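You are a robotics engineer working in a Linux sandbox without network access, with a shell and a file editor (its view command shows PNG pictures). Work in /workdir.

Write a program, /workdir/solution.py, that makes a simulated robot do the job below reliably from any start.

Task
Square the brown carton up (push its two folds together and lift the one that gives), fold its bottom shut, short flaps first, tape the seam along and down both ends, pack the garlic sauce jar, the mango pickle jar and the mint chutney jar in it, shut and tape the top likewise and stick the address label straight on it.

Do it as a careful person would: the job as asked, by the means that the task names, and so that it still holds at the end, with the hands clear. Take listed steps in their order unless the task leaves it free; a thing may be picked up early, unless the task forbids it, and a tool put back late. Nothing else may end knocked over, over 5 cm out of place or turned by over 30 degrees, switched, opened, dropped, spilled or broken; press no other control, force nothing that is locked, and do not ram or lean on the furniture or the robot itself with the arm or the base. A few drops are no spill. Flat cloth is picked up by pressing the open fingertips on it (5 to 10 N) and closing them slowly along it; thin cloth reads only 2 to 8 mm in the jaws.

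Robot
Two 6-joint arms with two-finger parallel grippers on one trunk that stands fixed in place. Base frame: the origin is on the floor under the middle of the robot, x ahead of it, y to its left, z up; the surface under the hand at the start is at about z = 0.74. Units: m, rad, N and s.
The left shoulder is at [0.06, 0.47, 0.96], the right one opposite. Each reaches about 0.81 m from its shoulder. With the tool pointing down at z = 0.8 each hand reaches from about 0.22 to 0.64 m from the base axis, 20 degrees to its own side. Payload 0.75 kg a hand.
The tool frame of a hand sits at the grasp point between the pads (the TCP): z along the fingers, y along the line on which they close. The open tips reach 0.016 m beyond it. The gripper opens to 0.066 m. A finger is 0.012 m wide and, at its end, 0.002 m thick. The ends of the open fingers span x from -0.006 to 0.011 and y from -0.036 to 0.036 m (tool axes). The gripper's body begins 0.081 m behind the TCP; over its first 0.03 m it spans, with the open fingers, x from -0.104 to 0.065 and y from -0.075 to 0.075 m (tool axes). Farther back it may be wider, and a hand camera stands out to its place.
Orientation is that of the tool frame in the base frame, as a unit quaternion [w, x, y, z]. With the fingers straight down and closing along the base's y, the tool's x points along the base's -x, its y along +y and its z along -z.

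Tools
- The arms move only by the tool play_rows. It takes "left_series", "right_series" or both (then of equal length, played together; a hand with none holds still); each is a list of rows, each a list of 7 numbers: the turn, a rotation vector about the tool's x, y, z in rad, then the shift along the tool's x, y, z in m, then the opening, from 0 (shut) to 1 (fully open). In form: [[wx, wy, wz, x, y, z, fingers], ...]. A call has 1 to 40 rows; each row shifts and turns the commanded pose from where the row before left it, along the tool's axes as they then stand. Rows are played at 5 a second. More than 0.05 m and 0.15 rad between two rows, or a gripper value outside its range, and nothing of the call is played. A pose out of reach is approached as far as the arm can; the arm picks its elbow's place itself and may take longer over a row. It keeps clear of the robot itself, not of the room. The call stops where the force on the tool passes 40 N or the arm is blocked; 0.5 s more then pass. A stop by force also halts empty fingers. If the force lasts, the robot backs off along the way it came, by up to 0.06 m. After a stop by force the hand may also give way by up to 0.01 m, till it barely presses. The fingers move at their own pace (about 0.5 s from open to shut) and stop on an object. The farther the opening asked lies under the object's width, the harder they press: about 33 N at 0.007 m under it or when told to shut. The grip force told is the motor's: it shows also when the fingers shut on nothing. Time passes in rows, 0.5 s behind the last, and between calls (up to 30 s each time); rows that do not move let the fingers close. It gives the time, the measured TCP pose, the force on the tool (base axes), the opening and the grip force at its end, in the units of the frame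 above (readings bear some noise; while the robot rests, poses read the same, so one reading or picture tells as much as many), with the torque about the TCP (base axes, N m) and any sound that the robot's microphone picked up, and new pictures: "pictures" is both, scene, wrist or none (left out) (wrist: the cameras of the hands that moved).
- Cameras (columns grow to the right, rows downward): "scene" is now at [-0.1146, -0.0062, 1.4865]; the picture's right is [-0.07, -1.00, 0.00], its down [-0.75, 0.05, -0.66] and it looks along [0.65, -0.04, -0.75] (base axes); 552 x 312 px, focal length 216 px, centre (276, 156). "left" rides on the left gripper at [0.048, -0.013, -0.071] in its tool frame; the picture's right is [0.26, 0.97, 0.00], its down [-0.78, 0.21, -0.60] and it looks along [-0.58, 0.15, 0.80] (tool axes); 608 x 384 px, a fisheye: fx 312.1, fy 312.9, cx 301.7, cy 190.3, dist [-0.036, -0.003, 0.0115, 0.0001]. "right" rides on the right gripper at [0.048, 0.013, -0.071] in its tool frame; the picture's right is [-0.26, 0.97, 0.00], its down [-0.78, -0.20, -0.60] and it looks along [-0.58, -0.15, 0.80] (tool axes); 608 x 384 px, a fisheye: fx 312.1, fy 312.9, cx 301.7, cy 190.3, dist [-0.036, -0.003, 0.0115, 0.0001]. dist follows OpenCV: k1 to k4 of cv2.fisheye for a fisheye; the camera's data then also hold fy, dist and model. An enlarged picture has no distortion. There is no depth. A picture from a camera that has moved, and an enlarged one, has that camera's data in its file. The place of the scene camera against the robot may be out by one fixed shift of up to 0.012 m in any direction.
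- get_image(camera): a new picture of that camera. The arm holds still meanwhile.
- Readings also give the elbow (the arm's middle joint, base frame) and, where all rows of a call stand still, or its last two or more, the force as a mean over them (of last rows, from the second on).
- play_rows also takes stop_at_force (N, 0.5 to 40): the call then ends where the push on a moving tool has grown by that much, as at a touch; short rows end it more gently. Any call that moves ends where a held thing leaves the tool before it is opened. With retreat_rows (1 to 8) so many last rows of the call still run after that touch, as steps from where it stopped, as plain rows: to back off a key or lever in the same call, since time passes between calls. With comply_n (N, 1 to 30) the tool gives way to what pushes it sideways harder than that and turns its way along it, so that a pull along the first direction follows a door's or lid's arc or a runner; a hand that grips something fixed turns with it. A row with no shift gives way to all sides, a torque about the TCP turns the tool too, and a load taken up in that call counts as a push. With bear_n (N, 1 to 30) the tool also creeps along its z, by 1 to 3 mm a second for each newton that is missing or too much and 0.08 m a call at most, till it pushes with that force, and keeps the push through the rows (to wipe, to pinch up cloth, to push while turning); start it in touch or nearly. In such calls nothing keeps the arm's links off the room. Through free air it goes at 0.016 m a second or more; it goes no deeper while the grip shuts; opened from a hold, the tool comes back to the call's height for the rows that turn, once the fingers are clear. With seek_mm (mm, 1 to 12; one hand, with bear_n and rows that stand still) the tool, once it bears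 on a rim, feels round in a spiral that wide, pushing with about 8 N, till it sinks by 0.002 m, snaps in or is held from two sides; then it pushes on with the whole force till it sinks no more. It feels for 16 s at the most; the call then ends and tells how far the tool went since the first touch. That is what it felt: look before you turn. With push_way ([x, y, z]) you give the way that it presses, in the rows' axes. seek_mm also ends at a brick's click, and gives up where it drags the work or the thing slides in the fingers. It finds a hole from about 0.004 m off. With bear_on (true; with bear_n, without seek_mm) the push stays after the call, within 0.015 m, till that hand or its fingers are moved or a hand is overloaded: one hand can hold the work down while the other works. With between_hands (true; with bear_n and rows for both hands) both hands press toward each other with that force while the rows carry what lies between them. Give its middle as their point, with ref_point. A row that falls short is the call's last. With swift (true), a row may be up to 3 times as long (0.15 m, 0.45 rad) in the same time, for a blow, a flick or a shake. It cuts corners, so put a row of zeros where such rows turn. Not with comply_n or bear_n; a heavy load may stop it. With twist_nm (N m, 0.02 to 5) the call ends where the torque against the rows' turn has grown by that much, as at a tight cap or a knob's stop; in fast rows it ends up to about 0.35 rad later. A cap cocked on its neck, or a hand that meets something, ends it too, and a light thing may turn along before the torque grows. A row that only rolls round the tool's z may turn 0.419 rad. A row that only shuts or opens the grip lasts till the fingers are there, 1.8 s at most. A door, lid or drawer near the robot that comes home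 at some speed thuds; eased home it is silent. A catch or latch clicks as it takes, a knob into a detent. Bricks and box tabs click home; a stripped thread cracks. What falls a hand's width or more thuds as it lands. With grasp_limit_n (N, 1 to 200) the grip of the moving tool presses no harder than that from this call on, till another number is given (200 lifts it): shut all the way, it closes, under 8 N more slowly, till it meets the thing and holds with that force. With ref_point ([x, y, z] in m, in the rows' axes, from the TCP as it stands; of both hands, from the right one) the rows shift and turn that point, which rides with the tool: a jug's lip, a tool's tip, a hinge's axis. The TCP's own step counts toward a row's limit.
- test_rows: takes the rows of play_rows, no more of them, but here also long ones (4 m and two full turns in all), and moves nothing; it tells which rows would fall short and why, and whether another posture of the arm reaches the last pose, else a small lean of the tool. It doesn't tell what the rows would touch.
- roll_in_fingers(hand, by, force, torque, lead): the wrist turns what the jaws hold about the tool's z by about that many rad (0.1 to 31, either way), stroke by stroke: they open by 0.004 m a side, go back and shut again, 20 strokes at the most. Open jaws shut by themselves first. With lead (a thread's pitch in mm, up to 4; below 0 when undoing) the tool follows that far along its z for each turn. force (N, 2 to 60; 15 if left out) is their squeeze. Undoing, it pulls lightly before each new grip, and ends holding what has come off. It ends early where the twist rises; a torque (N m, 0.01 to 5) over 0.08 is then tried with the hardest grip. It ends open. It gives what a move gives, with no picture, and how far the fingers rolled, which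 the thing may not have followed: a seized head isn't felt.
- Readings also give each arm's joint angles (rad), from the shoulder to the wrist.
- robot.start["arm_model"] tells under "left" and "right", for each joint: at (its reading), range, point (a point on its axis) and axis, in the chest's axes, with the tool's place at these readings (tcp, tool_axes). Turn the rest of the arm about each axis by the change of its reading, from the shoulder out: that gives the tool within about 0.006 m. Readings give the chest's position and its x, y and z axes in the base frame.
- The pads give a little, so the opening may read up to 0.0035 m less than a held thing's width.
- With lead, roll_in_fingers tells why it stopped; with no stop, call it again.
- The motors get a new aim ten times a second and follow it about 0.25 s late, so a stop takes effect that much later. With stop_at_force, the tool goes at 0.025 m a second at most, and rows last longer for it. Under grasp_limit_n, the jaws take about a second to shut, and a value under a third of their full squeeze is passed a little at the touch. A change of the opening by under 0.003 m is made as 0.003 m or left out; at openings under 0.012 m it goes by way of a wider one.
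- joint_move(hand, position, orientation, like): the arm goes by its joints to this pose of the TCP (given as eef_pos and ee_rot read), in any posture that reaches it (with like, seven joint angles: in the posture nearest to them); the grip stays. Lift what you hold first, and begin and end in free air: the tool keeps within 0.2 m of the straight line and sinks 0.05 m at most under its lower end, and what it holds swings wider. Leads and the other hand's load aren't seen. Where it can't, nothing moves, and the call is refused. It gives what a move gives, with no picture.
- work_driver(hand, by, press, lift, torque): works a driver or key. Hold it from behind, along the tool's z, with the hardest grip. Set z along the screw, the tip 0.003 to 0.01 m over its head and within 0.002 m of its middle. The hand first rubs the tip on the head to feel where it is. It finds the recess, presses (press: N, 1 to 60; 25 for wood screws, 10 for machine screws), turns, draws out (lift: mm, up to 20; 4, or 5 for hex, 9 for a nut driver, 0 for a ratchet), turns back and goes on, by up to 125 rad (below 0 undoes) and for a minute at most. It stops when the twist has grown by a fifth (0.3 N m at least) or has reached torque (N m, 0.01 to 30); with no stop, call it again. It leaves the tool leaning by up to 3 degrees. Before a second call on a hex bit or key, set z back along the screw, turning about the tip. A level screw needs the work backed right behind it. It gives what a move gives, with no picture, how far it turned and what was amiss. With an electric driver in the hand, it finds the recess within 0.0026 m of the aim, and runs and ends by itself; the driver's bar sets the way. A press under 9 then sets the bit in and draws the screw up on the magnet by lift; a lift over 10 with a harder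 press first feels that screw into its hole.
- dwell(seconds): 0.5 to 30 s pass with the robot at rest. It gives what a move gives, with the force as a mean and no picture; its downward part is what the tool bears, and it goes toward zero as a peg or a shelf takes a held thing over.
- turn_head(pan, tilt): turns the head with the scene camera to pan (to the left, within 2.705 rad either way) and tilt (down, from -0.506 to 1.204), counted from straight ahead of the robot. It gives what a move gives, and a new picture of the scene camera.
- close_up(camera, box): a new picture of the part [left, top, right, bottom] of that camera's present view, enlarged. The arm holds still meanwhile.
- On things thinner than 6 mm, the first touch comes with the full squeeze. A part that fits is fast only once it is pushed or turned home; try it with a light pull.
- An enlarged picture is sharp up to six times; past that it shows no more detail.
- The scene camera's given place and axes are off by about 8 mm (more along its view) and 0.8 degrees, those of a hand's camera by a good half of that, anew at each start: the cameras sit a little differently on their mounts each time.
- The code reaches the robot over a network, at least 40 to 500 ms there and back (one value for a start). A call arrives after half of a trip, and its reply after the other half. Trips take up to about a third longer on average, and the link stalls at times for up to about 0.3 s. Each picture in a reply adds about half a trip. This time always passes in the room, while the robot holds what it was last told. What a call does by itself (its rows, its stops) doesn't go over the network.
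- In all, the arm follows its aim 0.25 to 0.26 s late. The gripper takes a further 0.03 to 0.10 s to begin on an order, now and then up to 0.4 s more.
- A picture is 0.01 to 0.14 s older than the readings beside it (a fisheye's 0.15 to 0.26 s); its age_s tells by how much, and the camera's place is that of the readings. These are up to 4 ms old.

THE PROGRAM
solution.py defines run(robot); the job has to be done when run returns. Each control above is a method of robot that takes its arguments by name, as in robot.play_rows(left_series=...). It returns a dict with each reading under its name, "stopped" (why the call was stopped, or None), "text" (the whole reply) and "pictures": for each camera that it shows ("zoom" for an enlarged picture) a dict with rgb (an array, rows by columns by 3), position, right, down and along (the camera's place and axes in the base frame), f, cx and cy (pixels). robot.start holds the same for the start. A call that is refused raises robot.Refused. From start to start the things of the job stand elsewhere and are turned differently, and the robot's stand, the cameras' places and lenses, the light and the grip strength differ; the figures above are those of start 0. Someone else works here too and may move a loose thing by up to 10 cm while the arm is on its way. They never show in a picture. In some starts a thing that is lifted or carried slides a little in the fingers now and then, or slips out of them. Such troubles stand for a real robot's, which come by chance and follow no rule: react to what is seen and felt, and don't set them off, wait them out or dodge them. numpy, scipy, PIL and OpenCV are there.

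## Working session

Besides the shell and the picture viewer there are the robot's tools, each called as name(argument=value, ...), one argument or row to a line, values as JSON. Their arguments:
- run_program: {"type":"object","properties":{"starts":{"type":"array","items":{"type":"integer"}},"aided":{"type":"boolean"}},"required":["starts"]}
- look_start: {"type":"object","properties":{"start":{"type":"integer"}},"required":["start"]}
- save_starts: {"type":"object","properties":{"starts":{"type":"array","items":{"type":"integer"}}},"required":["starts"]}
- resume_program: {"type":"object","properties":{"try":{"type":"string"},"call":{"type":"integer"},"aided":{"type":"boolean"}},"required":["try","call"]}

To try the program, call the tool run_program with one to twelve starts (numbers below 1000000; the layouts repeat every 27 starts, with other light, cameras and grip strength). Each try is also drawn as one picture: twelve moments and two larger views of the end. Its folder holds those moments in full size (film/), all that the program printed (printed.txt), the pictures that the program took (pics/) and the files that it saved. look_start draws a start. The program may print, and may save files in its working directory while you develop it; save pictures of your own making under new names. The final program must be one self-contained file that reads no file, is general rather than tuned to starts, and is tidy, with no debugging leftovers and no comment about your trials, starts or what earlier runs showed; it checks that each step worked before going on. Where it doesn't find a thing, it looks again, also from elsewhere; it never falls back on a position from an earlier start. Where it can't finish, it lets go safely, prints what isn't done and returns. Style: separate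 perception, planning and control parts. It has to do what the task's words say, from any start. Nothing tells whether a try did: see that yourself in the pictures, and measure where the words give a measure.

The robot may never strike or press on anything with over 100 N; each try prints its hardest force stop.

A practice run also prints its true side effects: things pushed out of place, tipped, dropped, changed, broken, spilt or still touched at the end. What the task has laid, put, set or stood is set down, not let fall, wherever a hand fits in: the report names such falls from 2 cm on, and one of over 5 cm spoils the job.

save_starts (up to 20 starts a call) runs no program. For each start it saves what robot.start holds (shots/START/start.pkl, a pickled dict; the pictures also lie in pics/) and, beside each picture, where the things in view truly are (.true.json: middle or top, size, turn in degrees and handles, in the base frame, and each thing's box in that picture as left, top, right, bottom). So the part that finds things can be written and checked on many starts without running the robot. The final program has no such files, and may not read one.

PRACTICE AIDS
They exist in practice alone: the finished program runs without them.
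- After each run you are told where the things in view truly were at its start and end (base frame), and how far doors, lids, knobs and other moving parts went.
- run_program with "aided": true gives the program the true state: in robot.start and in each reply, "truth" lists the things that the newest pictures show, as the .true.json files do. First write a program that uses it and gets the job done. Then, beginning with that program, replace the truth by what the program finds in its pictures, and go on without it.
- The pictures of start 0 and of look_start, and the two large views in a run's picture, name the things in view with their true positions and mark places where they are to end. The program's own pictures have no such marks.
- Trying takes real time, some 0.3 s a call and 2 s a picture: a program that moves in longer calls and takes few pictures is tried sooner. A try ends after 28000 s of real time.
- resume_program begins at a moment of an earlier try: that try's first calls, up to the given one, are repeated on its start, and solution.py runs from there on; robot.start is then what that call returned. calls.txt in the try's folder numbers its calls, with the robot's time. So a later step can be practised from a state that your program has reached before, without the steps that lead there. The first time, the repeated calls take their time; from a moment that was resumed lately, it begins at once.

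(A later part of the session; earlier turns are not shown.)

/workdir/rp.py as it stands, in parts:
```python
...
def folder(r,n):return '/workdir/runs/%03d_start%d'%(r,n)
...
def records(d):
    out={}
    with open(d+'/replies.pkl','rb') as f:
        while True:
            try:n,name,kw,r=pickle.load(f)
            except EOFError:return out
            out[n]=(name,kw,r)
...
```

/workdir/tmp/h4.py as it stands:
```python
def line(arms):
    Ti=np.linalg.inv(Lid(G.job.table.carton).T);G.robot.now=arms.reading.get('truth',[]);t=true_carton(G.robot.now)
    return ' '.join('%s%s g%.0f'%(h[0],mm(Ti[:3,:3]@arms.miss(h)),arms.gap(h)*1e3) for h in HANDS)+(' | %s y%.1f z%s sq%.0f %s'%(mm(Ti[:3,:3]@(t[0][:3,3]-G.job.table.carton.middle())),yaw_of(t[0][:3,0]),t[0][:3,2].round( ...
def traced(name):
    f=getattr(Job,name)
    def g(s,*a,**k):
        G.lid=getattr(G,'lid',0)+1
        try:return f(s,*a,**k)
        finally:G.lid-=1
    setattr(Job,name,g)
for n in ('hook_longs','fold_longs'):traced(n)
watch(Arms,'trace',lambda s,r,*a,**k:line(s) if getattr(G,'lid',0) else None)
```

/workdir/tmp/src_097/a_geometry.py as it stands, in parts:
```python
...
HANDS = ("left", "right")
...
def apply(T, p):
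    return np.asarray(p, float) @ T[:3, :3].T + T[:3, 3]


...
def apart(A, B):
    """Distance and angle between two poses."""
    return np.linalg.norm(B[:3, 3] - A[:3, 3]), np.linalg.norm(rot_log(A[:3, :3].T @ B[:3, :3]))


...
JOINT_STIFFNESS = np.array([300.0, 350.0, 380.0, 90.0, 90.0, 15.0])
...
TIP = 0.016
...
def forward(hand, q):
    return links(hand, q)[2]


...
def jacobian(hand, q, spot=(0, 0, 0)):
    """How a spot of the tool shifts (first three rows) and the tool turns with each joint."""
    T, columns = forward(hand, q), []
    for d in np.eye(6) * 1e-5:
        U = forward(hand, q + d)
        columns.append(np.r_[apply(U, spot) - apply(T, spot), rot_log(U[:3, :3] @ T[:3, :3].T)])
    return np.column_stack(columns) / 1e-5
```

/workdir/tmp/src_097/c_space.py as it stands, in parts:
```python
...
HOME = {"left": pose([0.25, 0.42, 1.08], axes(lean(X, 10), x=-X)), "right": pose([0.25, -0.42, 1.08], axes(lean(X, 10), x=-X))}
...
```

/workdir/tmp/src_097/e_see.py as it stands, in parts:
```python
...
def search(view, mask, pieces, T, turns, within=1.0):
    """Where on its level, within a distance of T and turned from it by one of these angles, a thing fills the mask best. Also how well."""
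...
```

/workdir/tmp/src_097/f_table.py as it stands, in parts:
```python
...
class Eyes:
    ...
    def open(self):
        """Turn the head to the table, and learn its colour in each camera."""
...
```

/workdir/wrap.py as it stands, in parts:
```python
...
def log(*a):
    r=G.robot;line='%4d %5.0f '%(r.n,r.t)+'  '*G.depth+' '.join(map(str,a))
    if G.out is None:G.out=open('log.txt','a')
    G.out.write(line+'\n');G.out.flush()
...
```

```bash
cd /workdir && ls runs/097_start1106/st | sort -n | head -20 | tr '\n' ' ' && cat > tmp/q1.py <<'E'
import sys;sys.path.insert(0,"/workdir")
from rp import *
import re
# all slides of recent runs: force rise and heights of both hands
for d in sorted(glob.glob('/workdir/runs/09[3-7]_start*')):
    if not os.path.exists(d+'/log.txt'):continue
    L=open(d+'/log.txt').read().split('\n');R=records(d)
    z=[l for l in L if 'zero L' in l]
    if not z:continue
    zz=[np.radians(np.array(a.split(),float)) for a in re.findall(r'[LR]\[([^\]]*)\]',z[-1])]
    k=0
    for i,l in enumerate(L):
        if '> carry' in l and re.search(r'l:\([-\d.]+,\d+,-?1\)',L[i+1]) and 'r:(' in L[i+1]:
            k+=1
            if k>2:break
            n=int(L[i+1].split()[0]);nxt=next(x for x in L[i+2:] if 'find_carton' in x);m=int(nxt.split()[0])
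            calls=[c for c in range(n+1,m+1) if R[c][0]=='play_rows' and not isinstance(R[c][2],str)]
            cs=calls[-5:-2]
            out=[]
            for h,zero in zip(HANDS,zz):
                s=''
                for c in cs:
                    r=R[c][2];q=np.array(r[h+'_joint angles'])[[0,1,3,4,5,6]]+zero;p=apply(forward(h,q),[0,0,TIP])
                    s+=' %4.0f/%3.0f'%(p[2]*1000,r[h+'_wrist_force'][2])
                J=jacobian(h,q,(0,0,TIP))[2];out.append(s+' c%.1f'%(1000*7*(J*J/JOINT_STIFFNESS).sum()))
            g=re.search(r'\((-?\d+) (-?\d+) (\d+)\) y(-?[\d.]+)',l);f=re.search(r'\((-?\d+) (-?\d+) (\d+)\) y(-?[\d.]+)',nxt)
            e=np.array(f.groups(),float)-np.array(g.groups(),float)
            print(d[-13:],g[3],' |'.join(out),'err',e[[0,1,3]].round())
E
python3 tmp/q1.py
```

```text
2.pkl 16.pkl 76.pkl 92.pkl 100.pkl 108.pkl 116.pkl 122.pkl 130.pkl 138.pkl 146.pkl 154.pkl 160.pkl 168.pkl 176.pkl 184.pkl 192.pkl 197.pkl 205.pkl 213.pkl /093_start271 746   760/  3  749/ 12  750/ -3 c8.5 |  760/  5  753/ 18  754/ 13 c6.8 err [ 1.  0. -2.]
/093_start272 746   761/  5  749/ 10  749/ -4 c8.9 |  762/  5  753/ 14  754/ -1 c6.1 err [ 4. -4.  1.]
/093_start278 746   762/  4  749/ 12  750/ -3 c7.3 |  761/  5  753/ 12  753/ 11 c7.9 err [ 2. -7.  1.]
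/093_start285 746   761/  5  749/ 11  749/  7 c8.3 |  761/  6  753/ 15  754/ -1 c6.1 err [-4. 11. -4.]
/093_start286 746   759/  4  751/ 15  751/ -2 c8.7 |  761/  5  753/ 18  754/ 14 c6.5 err [-5.  7. -6.]
/093_start288 746   762/  4  751/ 13  753/ 11 c10.2 |  760/  5  753/ 23  754/ 15 c5.0 err [-1.  4. -4.]
/093_start288 746   763/  4  752/ 13  752/ -3 c10.3 |  760/  5  754/ 18  753/ 15 c5.0 err [ 2. -2. -1.]
/093_start290 746   761/  5  751/ 15  751/ -2 c7.9 |  760/  5  753/ 19  753/ 11 c6.1 err [ 5.  2. -9.]
/093_start290 746   760/  5  750/ 12  750/ -2 c8.4 |  762/  4  753/ 19  753/ 12 c6.1 err [ 3.  3. -4.]
/093_start293 746   762/  4  748/ 10  750/ -2 c7.8 |  760/  6  753/ 20  754/ 14 c7.1 err [-2. -4.  3.]
/093_start295 746   760/  5  750/ 14  751/ -2 c8.7 |  759/  5  753/ 17  752/ 12 c6.6 err [ 0.  0. -1.]
/094_start272 746   762/  4  750/ 10  750/ -4 c8.9 |  761/  5  753/ 15  754/  0 c6.1 err [ 4. -4.  1.]
/094_start272 746   763/  5  749/  9  751/ -4 c8.9 |  762/  5  753/ 15  754/ 11 c6.0 err [ 3. -3. -0.]
/094_start278 746   762/  5  750/ 10  749/ -4 c7.3 |  761/  5  752/ 18  752/ 11 c7.9 err [ 1. -5.  0.]
/094_start286 746   763/  4  750/ 14  750/ -2 c8.6 |  761/  4  754/ 18  754/ 16 c6.7 err [-1.  7. -4.]
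/094_start290 746   762/  4  751/ 14  753/ -1 c7.9 |  759/  3  751/ 20  752/ 10 c6.1 err [ 5.  3. -8.]
/094_start290 746   761/  4  751/ 13  751/ -4 c8.3 |  761/  5  752/ 20  752/ 17 c6.1 err [ 3.  2. -6.]
/094_start300 746   762/  4  751/  8  750/ -4 c7.3 |  762/  5  755/ 18  754/ 14 c7.2 err [ 4.  0. -3.]
/094_start301 746   759/  4  750/ 12  751/ -2 c8.3 |  763/  5  753/ 18  754/ 12 c5.7 err [ 3. -3. -1.]
/094_start304 746   763/  5  749/ 10  750/ -4 c7.3 |  760/  4  754/ 17  755/ 12 c7.5 err [-7.  9. -6.]
/094_start306 746   765/  4  748/  8  748/ -4 c7.3 |  760/  6  754/ 21  754/ 15 c6.6 err [-2.  2. -4.]
/094_start309 746   762/  5  751/ 14  752/ 10 c9.4 |  762/  5  754/ 20  754/ 13 c5.3 err [ 0.  2. -3.]
/094_start314 746   762/  4  749/ 13  750/ -3 c7.7 |  762/  6  754/ 15  755/ -0 c5.9 err [ 4. -4.  1.]
/095_start278 746   762/  4  751/ 12  751/ -4 c7.3 |  760/  5  752/ 14  753/ 12 c7.9 err [ 3. -5.  1.]
/095_start278 861   925/  3  918/ 20  918/  8 c10.0 |  923/  6  913/ 15  914/  4 c6.9 err [-3. -2.  1.]
/095_start304 746   761/  4  750/ 12  749/ -3 c7.3 |  759/  5  754/ 18  754/ 12 c7.5 err [-7.  5. -5.]
/095_start309 746   761/  5  749/ 12  748/ 10 c8.7 |  761/  5  753/ 17  753/ 15 c5.7 err [-1.  1. -0.]
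/095_start326 746   760/  4  749/ 13  750/ -3 c9.0 |  760/  5  753/ 18  753/  1 c6.1 err [ 4. -5.  1.]
/095_start326 861   926/  4  915/ 12  915/  7 c9.9 |  922/  6  914/ 19  913/  5 c6.8 err [-3. -1.  1.]
/095_start334 746   760/  4  749/ 15  750/ -2 c8.7 |  761/  6  755/ 19  755/ 13 c6.2 err [ 3. -4.  0.]
/095_start335 746   763/  5  748/ 10  749/ -3 c8.2 |  762/  5  753/ 17  753/  0 c6.7 err [ 6. -2.  4.]
/095_start337 746   762/  4  751/ 14  752/ -3 c7.8 |  761/  5  753/ 18  752/ 13 c6.6 err [ 2. -1. -2.]
/095_start342 746   757/  4  750/ 12  752/ 12 c10.2 |  763/  5  753/ 18  753/ 12 c5.0 err [ 2.  3. -5.]
/095_start342 746   762/  4  751/ 13  752/ -1 c10.3 |  763/  4  754/ 19  754/ 12 c5.0 err [ 3. -2. -2.]
/095_start343 746   762/  5  748/ 10  749/ -5 c6.4 |  763/  4  753/ 16  753/ -0 c7.4 err [ 4.  0. -2.]
/095_start343 861   924/  4  916/ 19  916/  8 c9.9 |  925/  6  914/ 14  914/  3 c6.9 err [-3. -1.  2.]
/095_start346 746   760/  5  750/ 11  750/ -3 c8.7 |  762/  6  754/ 16  754/ 12 c6.3 err [ 2. -2. -0.]
/095_start346 861   925/  3  916/ 18  916/  7 c9.9 |  928/  5  914/ 16  915/  2 c7.0 err [-3. -3.  2.]
097_start1103 746   760/  4  749/ 12  750/ -3 c7.8 |  761/  4  753/ 19  754/ 13 c7.1 err [-1. -4.  2.]
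097_start1105 746   760/  5  750/ 12  750/ -2 c8.6 |  760/  5  754/ 18  753/ 13 c6.6 err [ 1.  1. -2.]
097_start1106 746   760/  4  750/ 11  750/ 10 c9.5 |  771/  6  758/  5  762/  3 c5.1 err [-93. -55. -44.]
097_start1106 746   761/  4  751/ 12  751/  9 c9.8 |  776/  5  761/  5  762/  3 c7.1 err [-96. -58. -42.]
097_start1109 746   760/  5  749/ 11  750/ -3 c8.9 |  760/  4  753/ 18  753/  1 c6.1 err [ 3. -4.  0.]
097_start1109 746   764/  5  749/  9  748/  7 c8.5 |  760/  6  753/ 14  753/ -1 c6.1 err [ 2.  1. -0.]
097_start1111 746   762/  5  749/  9  750/ -4 c8.2 |  761/  4  755/ 17  754/ 14 c5.7 err [ 2. -4. -2.]
097_start1115 746   759/  4  750/ 13  749/ -3 c7.3 |  761/  4  752/ 17  754/ 12 c7.9 err [ 2. -6.  1.]
097_start1119 746   760/  4  751/ 13  752/  0 c10.2 |  762/  6  753/ 21  753/ 14 c6.1 err [-1.  1. -2.]
097_start1123 746   759/  4  751/ 13  751/ -2 c8.6 |  760/  4  754/ 20  754/ 14 c6.6 err [-3.  6. -4.]
097_start1127 746   762/  5  749/ 11  750/ -2 c7.9 |  762/  5  754/ 20  754/ 11 c6.2 err [ 4.  5. -8.]
097_start1127 746   760/  4  748/ 11  749/ -4 c8.4 |  761/  4  753/ 16  753/ 18 c6.1 err [ 3.  2. -7.]
097_start1129 746   763/  4  749/ 12  750/ -3 c8.5 |  759/  6  753/ 17  754/ 13 c6.0 err [ 3. -5. -2.]
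097_start1129 746   761/  4  749/ 13  749/ -2 c8.5 |  761/  5  753/ 19  753/ 13 c6.0 err [ 4. -3.  0.]
```

```bash
cd /workdir && cat > tmp/q2.py <<'E'
import sys;sys.path.insert(0,"/workdir")
from rp import *
d=folder(97,1106);R=records(d)
for n in list(range(72,77))+list(range(83,100)):
    name,kw,r=R[n]
    if isinstance(r,str) or 'left_eef_pos' not in r: print(n,name,r if isinstance(r,str) else '');continue
    print(n,name,len(kw.get('left_series',kw.get('right_series',[]))),np.round(np.array(r['right_eef_pos'])*1000),r['right_wrist_force'],r['stopped'], r['text'].split('\n')[0][:300] )
print(R[87][2]['text'])
E
python3 tmp/q2.py; cat tmp/h6.py
```

```text
72 close_up 
73 close_up 
74 close_up 
75 close_up 
76 close_up 
83 play_rows 6 [ 390. -463.  877.] [11.6, 2.1, -12.6] None time_s: 167.2
84 play_rows 40 [ 348. -558.  944.] [-0.2, -0.1, 3.5] None time_s: 176.0
85 play_rows 14 [ 392. -556.  875.] [-9.8, 6.3, 1.7] None time_s: 179.5
86 play_rows 4 [ 394. -556.  793.] [-9.4, 3.8, 2.0] None time_s: 181.1
87 play_rows 6 [ 405. -559.  761.] [-16.4, 5.6, 35.3] None time_s: 183.0
88 play_rows 1 [ 405. -559.  761.] [-0.2, -1.3, -0.2] None time_s: 184.8
89 play_rows 7 [ 394. -558.  893.] [11.6, -6.0, -5.7] None time_s: 186.9
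90 get_image 
91 play_rows 29 [ 242. -421. 1090.] [2.8, -1.0, -8.4] None time_s: 193.8
92 close_up 
93 play_rows 18 [ 347. -239.  834.] [1.2, 0.1, 6.2] None time_s: 203.6
94 close_up 
95 play_rows 4 [ 350. -239.  785.] [2.5, 3.4, 5.5] None time_s: 205.5
96 play_rows 3 [ 349. -242.  772.] [2.9, 1.7, 4.9] None time_s: 206.8
97 play_rows 12 [ 443. -251.  776.] [-12.8, -6.5, 3.1] None time_s: 209.9
98 play_rows 4 [ 444. -250.  841.] [-0.1, -0.3, -8.9] None time_s: 211.5
99 play_rows 20 [ 242. -420. 1091.] [7.7, 4.6, 5.7] None time_s: 216.3
time_s: 183.0
left_eef_pos: [0.2454, 0.4202, 1.0796]
left_ee_rot: [0.088, -0.002, 0.996, -0.002]
left_wrist_force: [0.2, 0.8, -0.1]
left_torque: [0.0, 0.02, -0.03]
left_finger_gap: 0.066
left_grasp_force: 0.1
left_joint angles: [0.316, -0.667, 0.0, 2.091, -0.052, 1.548, 0.318]
left_elbow: [-0.0721, 0.513, 1.2331]
right_eef_pos: [0.4046, -0.5592, 0.7612]
right_ee_rot: [-0.03, 0.94, 0.076, 0.331]
right_wrist_force: [-16.4, 5.6, 35.3]
right_torque: [0.11, 0.32, 0.16]
right_finger_gap: 0.0218
right_grasp_force: 32.8
right_joint angles: [-0.463, 0.426, 0.0, 2.484, 2.269, 0.506, 0.295]
right_elbow: [0.2189, -0.5491, 1.2089]
right joints allow a turn about the tool's z of: [2.793, -3.316]
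chest position: [-0.0004, 0.0006, 0.9599]
chest axes: [[1.0, 0.0, 0.0006], [0.0, 1.0, -0.0005], [-0.0006, 0.0005, 1.0]]
head pan, tilt: [-0.098, 0.902]
exec(open('/workdir/tmp/h4.py').read())
_lower=Arms.lower
G.pressed=set()
def lower(s,hand,T):
    key=s.arm[hand].holds=='tape gun'
    if key not in G.pressed and int(abs(G.robot.start['right_wrist_force'][0])*10+abs(G.robot.start['left_torque'][0])*100+abs(G.robot.start['left_torque'][1])*100+.5)%3==2:
        G.pressed.add(key);T=shifted(T,-0.018*Z);log('FORCED lower')
    _lower(s,hand,T);log('lowered',hand,s.arm[hand].holds,'off',mm(s.pose(hand)[:3,3]-T[:3,3]),'F',np.round(s.reading[hand+'_wrist_force']))
Arms.lower=lower
```

```bash
cd /workdir && cat > tmp/q3.py <<'E'
import sys;sys.path.insert(0,"/workdir")
from rp import *
import re
for d in sorted(glob.glob('/workdir/runs/09[57]_start*')):
    if not os.path.exists(d+'/log.txt'):continue
    L=open(d+'/log.txt').read().split('\n');R=records(d)
    z=[l for l in L if 'zero L' in l]
    if not z:continue
    zz=[np.radians(np.array(a.split(),float)) for a in re.findall(r'[LR]\[([^\]]*)\]',z[-1])];n0=int(z[-1].split()[0])
    out=[]
    for h,zero in zip(HANDS,zz):
        ms=[]
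        for c in R:
            name,kw,r=R[c]
            if c<=n0 or name!='play_rows' or isinstance(r,str) or h+'_series' not in kw:continue
            q=np.array(r[h+'_joint angles'])[[0,1,3,4,5,6]]+zero;T=forward(h,q);e=T[:3,3]-HOME[h][:3,3]
            if np.linalg.norm(e)<0.03 and apart(T,HOME[h])[1]<0.1:ms.append((c,e*1000))
        E=np.array([m[1] for m in ms]);out.append('%s n%d med%s max%.0f last%s'%(h[0],len(E),np.median(E,0).round(),np.linalg.norm(E,axis=1).max(),E[-3:].mean(0).round()))
    print(d[-13:],' | '.join(out), 'FORCED' if any('FORCED' in l for l in L) else '')
E
python3 tmp/q3.py
```

```text
/095_start278 l n24 med[-1. -1.  1.] max3 last[ 0. -1. -0.] | r n22 med[-1. -0. -1.] max3 last[-1.  2. -2.] FORCED
/095_start297 l n18 med[ 2. -2.  1.] max6 last[ 4. -3.  2.] | r n17 med[-2. -2.  1.] max4 last[-2. -3.  1.] 
/095_start304 l n21 med[-0. -0. -1.] max4 last[ 1. -1. -0.] | r n21 med[ 0. -0.  0.] max4 last[-1. -0. -2.] 
/095_start309 l n18 med[ 1.  1. -2.] max6 last[ 3.  3. -3.] | r n20 med[-0. -0. -1.] max6 last[ 1. -1. -5.] 
/095_start326 l n19 med[ 2. -0.  1.] max3 last[ 2. -0.  1.] | r n21 med[ 0. -1. -2.] max6 last[ 1. -4. -2.] FORCED
/095_start329 l n18 med[ 1. -1. -1.] max4 last[ 2. -1. -1.] | r n18 med[-0. -0. -2.] max5 last[-1. -0. -3.] 
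/095_start334 l n19 med[-1. -1. -0.] max6 last[ 0. -1. -2.] | r n19 med[ 0.  1. -1.] max5 last[ 1.  2. -1.] 
/095_start335 l n19 med[0. 0. 1.] max3 last[1. 1. 2.] | r n18 med[ 0. -0.  0.] max3 last[-1. -1.  0.] 
/095_start337 l n19 med[-1. -1. -1.] max3 last[-1. -1.  0.] | r n18 med[ 1. -0. -1.] max3 last[ 1. -1. -0.] 
/095_start342 l n19 med[-2. -0.  0.] max6 last[ 1. -1.  2.] | r n22 med[-0.  1. -0.] max5 last[-0.  1. -0.] 
/095_start343 l n20 med[ 1. -1. -1.] max4 last[ 0. -2. -1.] | r n20 med[-1.  0. -0.] max4 last[-1.  1. -0.] FORCED
/095_start346 l n18 med[ 0. -1.  0.] max3 last[1. 1. 1.] | r n20 med[1. 1. 0.] max4 last[1. 1. 1.] FORCED
097_start1103 l n20 med[ 1. -0.  1.] max5 last[-1. -1.  0.] | r n18 med[1. 2. 0.] max4 last[0. 3. 1.] 
097_start1105 l n19 med[ 1. -1. -0.] max5 last[ 1. -3. -0.] | r n18 med[-0. -1. -0.] max4 last[-1. -1. -0.] 
097_start1106 l n27 med[ 3.  7. -6.] max18 last[  8.  12. -10.] | r n28 med[-10.   1.   7.] max15 last[-12.  -1.   6.] FORCED
097_start1107 l n19 med[ 0. -1.  1.] max4 last[1. 0. 0.] | r n18 med[-0. -0.  1.] max19 last[0. 0. 1.] 
097_start1109 l n4 med[ 1. -1.  1.] max2 last[ 1. -1.  1.] | r n6 med[ 0. -0. -1.] max3 last[ 0.  0. -1.] FORCED
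097_start1111 l n17 med[-2.  0.  0.] max5 last[-2. -1.  3.] | r n19 med[ 1. -0.  2.] max4 last[ 1. -2.  1.] 
097_start1115 l n20 med[ 2. -0.  1.] max6 last[3. 1. 2.] | r n19 med[-0. -1. -1.] max5 last[ 0. -3. -2.] 
097_start1119 l n18 med[ 2.  1. -3.] max6 last[ 3.  2. -5.] | r n21 med[-1. -2. -1.] max20 last[-0. -3. -1.] FORCED
097_start1123 l n21 med[-0. -1.  0.] max4 last[-2. -2.  2.] | r n20 med[ 1.  0. -1.] max7 last[ 1.  3. -3.] 
097_start1127 l n22 med[2. 2. 1.] max5 last[1. 3. 1.] | r n21 med[ 1. -0.  1.] max4 last[2. 0. 1.] 
097_start1129 l n19 med[ 0.  4. -0.] max7 last[ 2.  2. -1.] | r n21 med[-0.  0.  0.] max5 last[ 1. -2.  1.] 
097_start1131 l n20 med[ 0. -0. -1.] max6 last[-1. -2. -0.] | r n19 med[-0.  0. -0.] max4 last[-0. -2.  1.] FORCED
```

```bash
cd /workdir && grep -v "^ *$" runs/097_start1109/log.txt | head -70 | cut -c1-220; cat runs/097_start1109/printed.txt | cut -c1-300 | head -20;  for d in runs/09[3-7]_start*; do n=${d##*start}; if [ $((n % 27)) = 2 ]; then echo $d; grep -A14 "== squaring" $d/log.txt 2>/dev/null| grep -v "find_gun\|grasp" | cut -c1-150; head -3 $d/printed.txt | cut -c1-200; fi; done
```

```text
   2     2 == looking the table over
  16     6 find_carton (516 -206 746) y-84.9 sq2 lies up[0, 0, 0, 0] lo[0, 0, 0, 0] | TRUE (505 -187 747) y-83.7 z[0.99 0.11 0.03] sq2  
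  81   163 find_carton (499 -191 746) y-84.5 sq2 lies up[0, 0, 0, 0] lo[0, 0, 0, 0] | TRUE (505 -187 747) y-83.7 z[0.99 0.11 0.03] sq2  
  81   163 look_round zero L[ 0.1  0.  -0.2  0.8  0.7  1.1] R[ 0.2 -0.1  0.2 -1.4  1.8 -0.8] looks 17 [9s]
  81   163 == squaring the carton up
  81   163 > bring SQUARING
  81   163   place [(470 -155 746) y-91.0 sq2 lies up[0, 0, 0, 0] lo[0, 0, 0, 0] 0.3102] [4s]
  81   163   > carry (470 -155 746) y-91.0 sq2 lies up[0, 0, 0, 0] lo[0, 0, 0, 0]
  81   163     > start l:(-0.085,16,-1):0.58 r:(0.0,8,-1):1.00
  89   189     find_carton (473 -159 746) y-90.6 sq2 lies up[0, 0, 0, 0] lo[0, 0, 0, 0] | TRUE (479 -156 747) y-89.8 z[1.   0.   0.03] sq2  
  89   189 > start l::0.16 r::1.00
  98   204 touch_folds slack (-4 0 -2) right z 8.2 miss 0.3 
 108   216 lift_fold (32, 0.04) below 0.0010 
 109   218 STOPPED stopped in row 3 (left hand): the force on the tool passed its limit at 40 N (the readings are from after the stop); the commanded pose is now the measured one
 111   220 PRINT Trouble in squaring the carton up: stopped in row 3 (left hand): the force on the tool passed its limit at 40 N (the readings are from after the stop)
 111   220 > recover
 111   220   > withdraw left right
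 118   230   find_jar garlic sauce jar None (415 120 749) moved 0.1 | TRUE (422 124 782) y80.0 tilt0 
 119   230   find_jar mango pickle jar None (429 198 749) moved 0.1 | TRUE (435 202 782) y80.0 tilt0 
 121   230   find_jar mint chutney jar None (443 277 749) moved 0.1 | TRUE (449 281 782) y80.0 tilt0 
 122   230   find_gun None (518 -511 769) y10.6 moved 0.0 | TRUE (524 -509 769) y11.0 tilt0 
 125   230   find_carton (480 -147 746) y-89.7 sq2 lies up[0, 0, 0, 0] lo[0, 0, 0, 0] | TRUE (486 -144 752) y-89.1 z[1.   0.02 0.02] sq6  
 125   230 > bring SQUARING
 125   230   place [(470 -155 746) y-91.0 sq2 lies up[0, 0, 0, 0] lo[0, 0, 0, 0] 0.3102] [3s]
 125   230   > carry (470 -155 746) y-91.0 sq2 lies up[0, 0, 0, 0] lo[0, 0, 0, 0]
 125   230     > start l:(-0.085,8,-1):0.92 r:(0.0,8,-1):1.00
 133   254     find_carton (472 -154 746) y-91.3 sq2 lies up[0, 0, 0, 0] lo[0, 0, 0, 0] | TRUE (477 -150 749) y-90.8 z[ 1.   -0.01  0.03] sq4  
 133   254 > start l::0.24 r::1.00
 142   270 touch_folds slack (-6 -0 -4) right z 7.3 miss 0.0 
 150   279 lift_fold (20, 0.048) below 0.0010 
 154   287 STOPPED stopped in row 5 (left hand): the force on the tool passed its limit at 40 N (the readings are from after the stop); the commanded pose is now the measured one
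 156   289 PRINT Trouble in squaring the carton up: stopped in row 5 (left hand): the force on the tool passed its limit at 40 N (the readings are from after the stop)
 156   289 > recover
 156   289   > withdraw left right
 162   299   find_jar garlic sauce jar None (415 120 749) moved 0.1 | TRUE (422 124 782) y80.0 tilt0 
 163   299   find_jar mango pickle jar None (429 199 749) moved 0.1 | TRUE (435 202 782) y80.0 tilt0 
 164   299   find_jar mint chutney jar None (443 277 749) moved 0.0 | TRUE (449 281 782) y80.0 tilt0 
 165   299   find_gun None (518 -511 769) y10.6 moved 0.0 | TRUE (524 -509 769) y11.0 tilt0 
 168   299   find_carton (481 -237 746) y-93.4 sq2 lies up[0, 0, 0, 0] lo[0, 0, 0, 0] | TRUE (486 -234 752) y-92.9 z[ 1.   -0.05  0.02] sq6  
 168   299 > bring SQUARING
 168   299   place [(425 -170 746) y-91.0 sq2 lies up[0, 0, 0, 0] lo[0, 0, 0, 0] -0.006368] [14s]
 168   299   > move_gun_aside
 168   299     > take_gun
 168   299       > start r:8:0.74
 170   324       find_gun right (518 -510 769) y11.9 moved 0.3 | TRUE (524 -509 769) y11.0 tilt0 
 174   330       find_gun right (517 -510 769) y11.6 moved 1.2 | TRUE (524 -509 769) y11.0 tilt0 
 176   333       grasp right tape gun gap 0.0218 miss (1 2 0) 
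 177   335     > lay_gun (420 -571 769)
 179   338       FORCED lower
 180   340       lowered right tape gun off (12 -3 16) F [-14.   6.  34.]
 183   344       find_gun right (432 -565 769) y-10.8 moved 13.2 | TRUE (439 -564 769) y-12.0 tilt0 
 187   351     find_carton (481 -238 746) y-93.5 sq2 lies up[0, 0, 0, 0] lo[0, 0, 0, 0] | TRUE (486 -234 752) y-93.2 z[ 1.   -0.06  0.  ] sq6  
 187   351   place [(425 -170 746) y-91.0 sq2 lies up[0, 0, 0, 0] lo[0, 0, 0, 0] -0.006368] [11s]
 187   351   > move_gun_aside
 187   351 PRINT Trouble in squaring the carton up: there is no place for the carton where the hands can work on it
 187   351 > recover
 188   351   find_jar garlic sauce jar None (415 120 749) moved 0.1 | TRUE (422 124 782) y80.0 tilt0 
 189   351   find_jar mango pickle jar None (429 198 749) moved 0.1 | TRUE (435 202 782) y80.0 tilt0 
 190   351   find_jar mint chutney jar None (443 277 749) moved 0.0 | TRUE (449 281 782) y80.0 tilt0 
 191   351   find_gun None (433 -565 769) y-11.1 moved 1.2 | TRUE (439 -564 769) y-12.0 tilt0 
 194   351   find_carton (481 -238 746) y-93.5 sq2 lies up[0, 0, 0, 0] lo[0, 0, 0, 0] | TRUE (486 -234 752) y-93.2 z[ 1.   -0.06  0.  ] sq6  
 194   351 > bring SQUARING
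 194   351   place [(470 -155 746) y-77.0 sq2 lies up[0, 0, 0, 0] lo[0, 0, 0, 0] -0.02822] [12s]
 194   351   > move_gun_aside
 194   351 PRINT Trouble in squaring the carton up: there is no place for the carton where the hands can work on it
 194   351 > recover
 195   351   find_jar garlic sauce jar None (415 120 749) moved 0.0 | TRUE (422 124 782) y80.0 tilt0 
 196   351   find_jar mango pickle jar None (429 198 749) moved 0.0 | TRUE (435 202 782) y80.0 tilt0 
 197   351   find_jar mint chutney jar None (443 277 749) moved 0.0 | TRUE (449 281 782) y80.0 tilt0 
 198   351   find_gun None (433 -565 769) y-11.1 moved 0.2 | TRUE (439 -564 769) y-12.0 tilt0 
15:51:51 [111] Trouble in squaring the carton up: stopped in row 3 (left hand): the force on the tool passed its limit at 40 
[156] Trouble in squaring the carton up: stopped in row 5 (left hand): the force on the tool passed its limit at 40 
[187] Trouble in squaring the carton up: there is no place for the carton where the hands can work on it
[194] Trouble in squaring the carton up: there is no place for the carton where the hands can work on it
[201] Trouble in squaring the carton up: there is no place for the carton where the hands can work on it
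[208] Trouble in squaring the carton up: there is no place for the carton where the hands can work on it
[216] Trouble in squaring the carton up: there is no place for the carton where the hands can work on it
[234] Not done: squaring the carton up, folding the bottom shut, taping the bottom, turning the carton over, packing
steps 0:163 1:351 cpu 99 16:03:46
runs/093_start272
  79   147 == squaring the carton up
  79   147 > bring SQUARING
  79   147   place [(470 -155 746) y-91.0 sq2 lies up[0, 0, 0, 0] lo[0, 0, 0, 0] 0.3102] [4s]
  79   147   > carry (470 -155 746) y-91.0 sq2 lies up[0, 0, 0, 0] lo[0, 0, 0, 0]
  79   147     > start l:(-0.085,16,-1):0.59 r:(0.0,8,-1):1.00
  87   170     find_carton (474 -159 746) y-90.2 sq2 lies up[0, 0, 0, 0] lo[0, 0, 0, 0] | TRUE (480 -156 747) y-89.5 z[1.   0.01 0.03] sq2  
  87   170 > start l::0.19 r::1.00
  97   186 touch_folds slack (-5 0 -5) right z 8.7 miss 0.0 
 107   198 lift_fold (32, 0.04) below 0.0010 
 126   232 find_carton (474 -192 813) y-91.3 sq85 lies up[0, 0, 0, 0] lo[0, 0, 0, 0] | TRUE (478 -189 813) y-90.5 z[ 1.   -0.01 -0.  ] sq84  
 126   232 == folding the bottom shut
 126   232 > bring FOLDING
 126   232   place [(390 -60 861) y-92.0 sq85 lies up[0, 0, 0, 0] lo[0, 0, 0, 0] 0.4891] 
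 126   232   > carry (390 -60 861) y-92.0 sq85 lies up[0, 0, 0, 0] lo[0, 0, 0, 0]
 126   232     > start r:(6,60,1,0.0):0.31
11:16:09 [222] Trouble in taping the bottom: the gun's roller does not run as it should
[271] Trouble in taping the bottom: the gun's roller does not run as it should
[301] Trouble in taping the bottom: the tape gun has slipped out of the right hand
runs/094_start272
  79   147 == squaring the carton up
  79   147 > bring SQUARING
  79   147   place [(470 -155 746) y-91.0 sq2 lies up[0, 0, 0, 0] lo[0, 0, 0, 0] 0.3102] [4s]
  79   147   > carry (470 -155 746) y-91.0 sq2 lies up[0, 0, 0, 0] lo[0, 0, 0, 0]
  79   147     > start l:(-0.085,16,-1):0.57 r:(0.0,8,-1):1.00
  87   171     find_carton (474 -159 746) y-90.2 sq2 lies up[0, 0, 0, 0] lo[0, 0, 0, 0] | TRUE (480 -155 747) y-89.3 z[1.   0.01 0.03] sq2  
  87   171 > start l::0.16 r::1.00
  96   186 touch_folds slack (-3 0 -6) right z 8.5 miss 0.0 
 107   200 lift_fold None below -0.0002 
 107   200 > withdraw left right
 114   210 find_carton (476 -168 746) y-90.5 sq2 lies up[0, 0, 0, 0] lo[0, 0, 0, 0] | TRUE (482 -164 747) y-89.8 z[1.   0.   0.03] sq2  
 114   210 > bring SQUARING
 114   210   place [(470 -155 746) y-91.0 sq2 lies up[0, 0, 0, 0] lo[0, 0, 0, 0] 0.3102] [4s]
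 114   210   > carry (470 -155 746) y-91.0 sq2 lies up[0, 0, 0, 0] lo[0, 0, 0, 0]
 114   210     > start l:(-0.085,16,-1):0.83 r:(0.0,8,-1):1.00
12:22:20 [988] The carton is packed, taped and labelled.
steps 0:147 1:289 2:405 3:976 4:1035 5:1268 6:1380 7:1872 8:1952 cpu 75 13:25:27
runs/095_start326
  77   126 == squaring the carton up
  77   126 > bring SQUARING
  77   126   place [(470 -155 746) y-91.0 sq2 lies up[0, 0, 0, 0] lo[0, 0, 0, 0] 0.3102] 
  77   126   > carry (470 -155 746) y-91.0 sq2 lies up[0, 0, 0, 0] lo[0, 0, 0, 0]
  77   126     > start l:(-0.085,16,-1):0.59 r:(0.0,8,-1):1.00
  85   146     find_carton (474 -160 746) y-90.4 sq2 lies up[0, 0, 0, 0] lo[0, 0, 0, 0] | TRUE (481 -156 747) y-89.5 z[1.   0.01 0.03] sq2  
  85   146 > start l::0.07 r::0.93
  94   159 touch_folds slack (-4 0 -4) right z 7.4 miss -0.1 
 104   170 lift_fold (32, 0.04) below 0.0010 
 123   201 find_carton (468 -195 813) y-92.4 sq83 lies up[0, 0, 0, 0] lo[0, 0, 0, 0] | TRUE (474 -191 813) y-91.7 z[ 1.   -0.03 -0.  ] sq82  
 123   201 == folding the bottom shut
 123   201 > bring FOLDING
 123   201   place [(390 -75 861) y-92.0 sq83 lies up[0, 0, 0, 0] lo[0, 0, 0, 0] 0.4891] 
 123   201   > carry (390 -75 861) y-92.0 sq83 lies up[0, 0, 0, 0] lo[0, 0, 0, 0]
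 123   201     > start r:(6,60,1,0.0):0.31
13:48:18 [560] The carton is packed, taped and labelled.
steps 0:126 1:201 2:306 3:462 4:525 5:732 6:832 7:988 8:1044 cpu 46 14:22:19
runs/097_start1109
  81   163 == squaring the carton up
  81   163 > bring SQUARING
  81   163   place [(470 -155 746) y-91.0 sq2 lies up[0, 0, 0, 0] lo[0, 0, 0, 0] 0.3102] [4s]
  81   163   > carry (470 -155 746) y-91.0 sq2 lies up[0, 0, 0, 0] lo[0, 0, 0, 0]
  81   163     > start l:(-0.085,16,-1):0.58 r:(0.0,8,-1):1.00
  89   189     find_carton (473 -159 746) y-90.6 sq2 lies up[0, 0, 0, 0] lo[0, 0, 0, 0] | TRUE (479 -156 747) y-89.8 z[1.   0.   0.03] sq2  
  89   189 > start l::0.16 r::1.00
  98   204 touch_folds slack (-4 0 -2) right z 8.2 miss 0.3 
 108   216 lift_fold (32, 0.04) below 0.0010 
 109   218 STOPPED stopped in row 3 (left hand): the force on the tool passed its limit at 40 N (the readings are from after the stop); the commanded 
 111   220 PRINT Trouble in squaring the carton up: stopped in row 3 (left hand): the force on the tool passed its limit at 40 N (the readings are fro
 111   220 > recover
 111   220   > withdraw left right
 118   230   find_jar garlic sauce jar None (415 120 749) moved 0.1 | TRUE (422 124 782) y80.0 tilt0 
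 119   230   find_jar mango pickle jar None (429 198 749) moved 0.1 | TRUE (435 202 782) y80.0 tilt0 
15:51:51 [111] Trouble in squaring the carton up: stopped in row 3 (left hand): the force on the tool passed its limit at 40 
[156] Trouble in squaring the carton up: stopped in row 5 (left hand): the force on the tool passed its limit at 40 
[187] Trouble in squaring the carton up: there is no place for the carton where the hands can work on it
```

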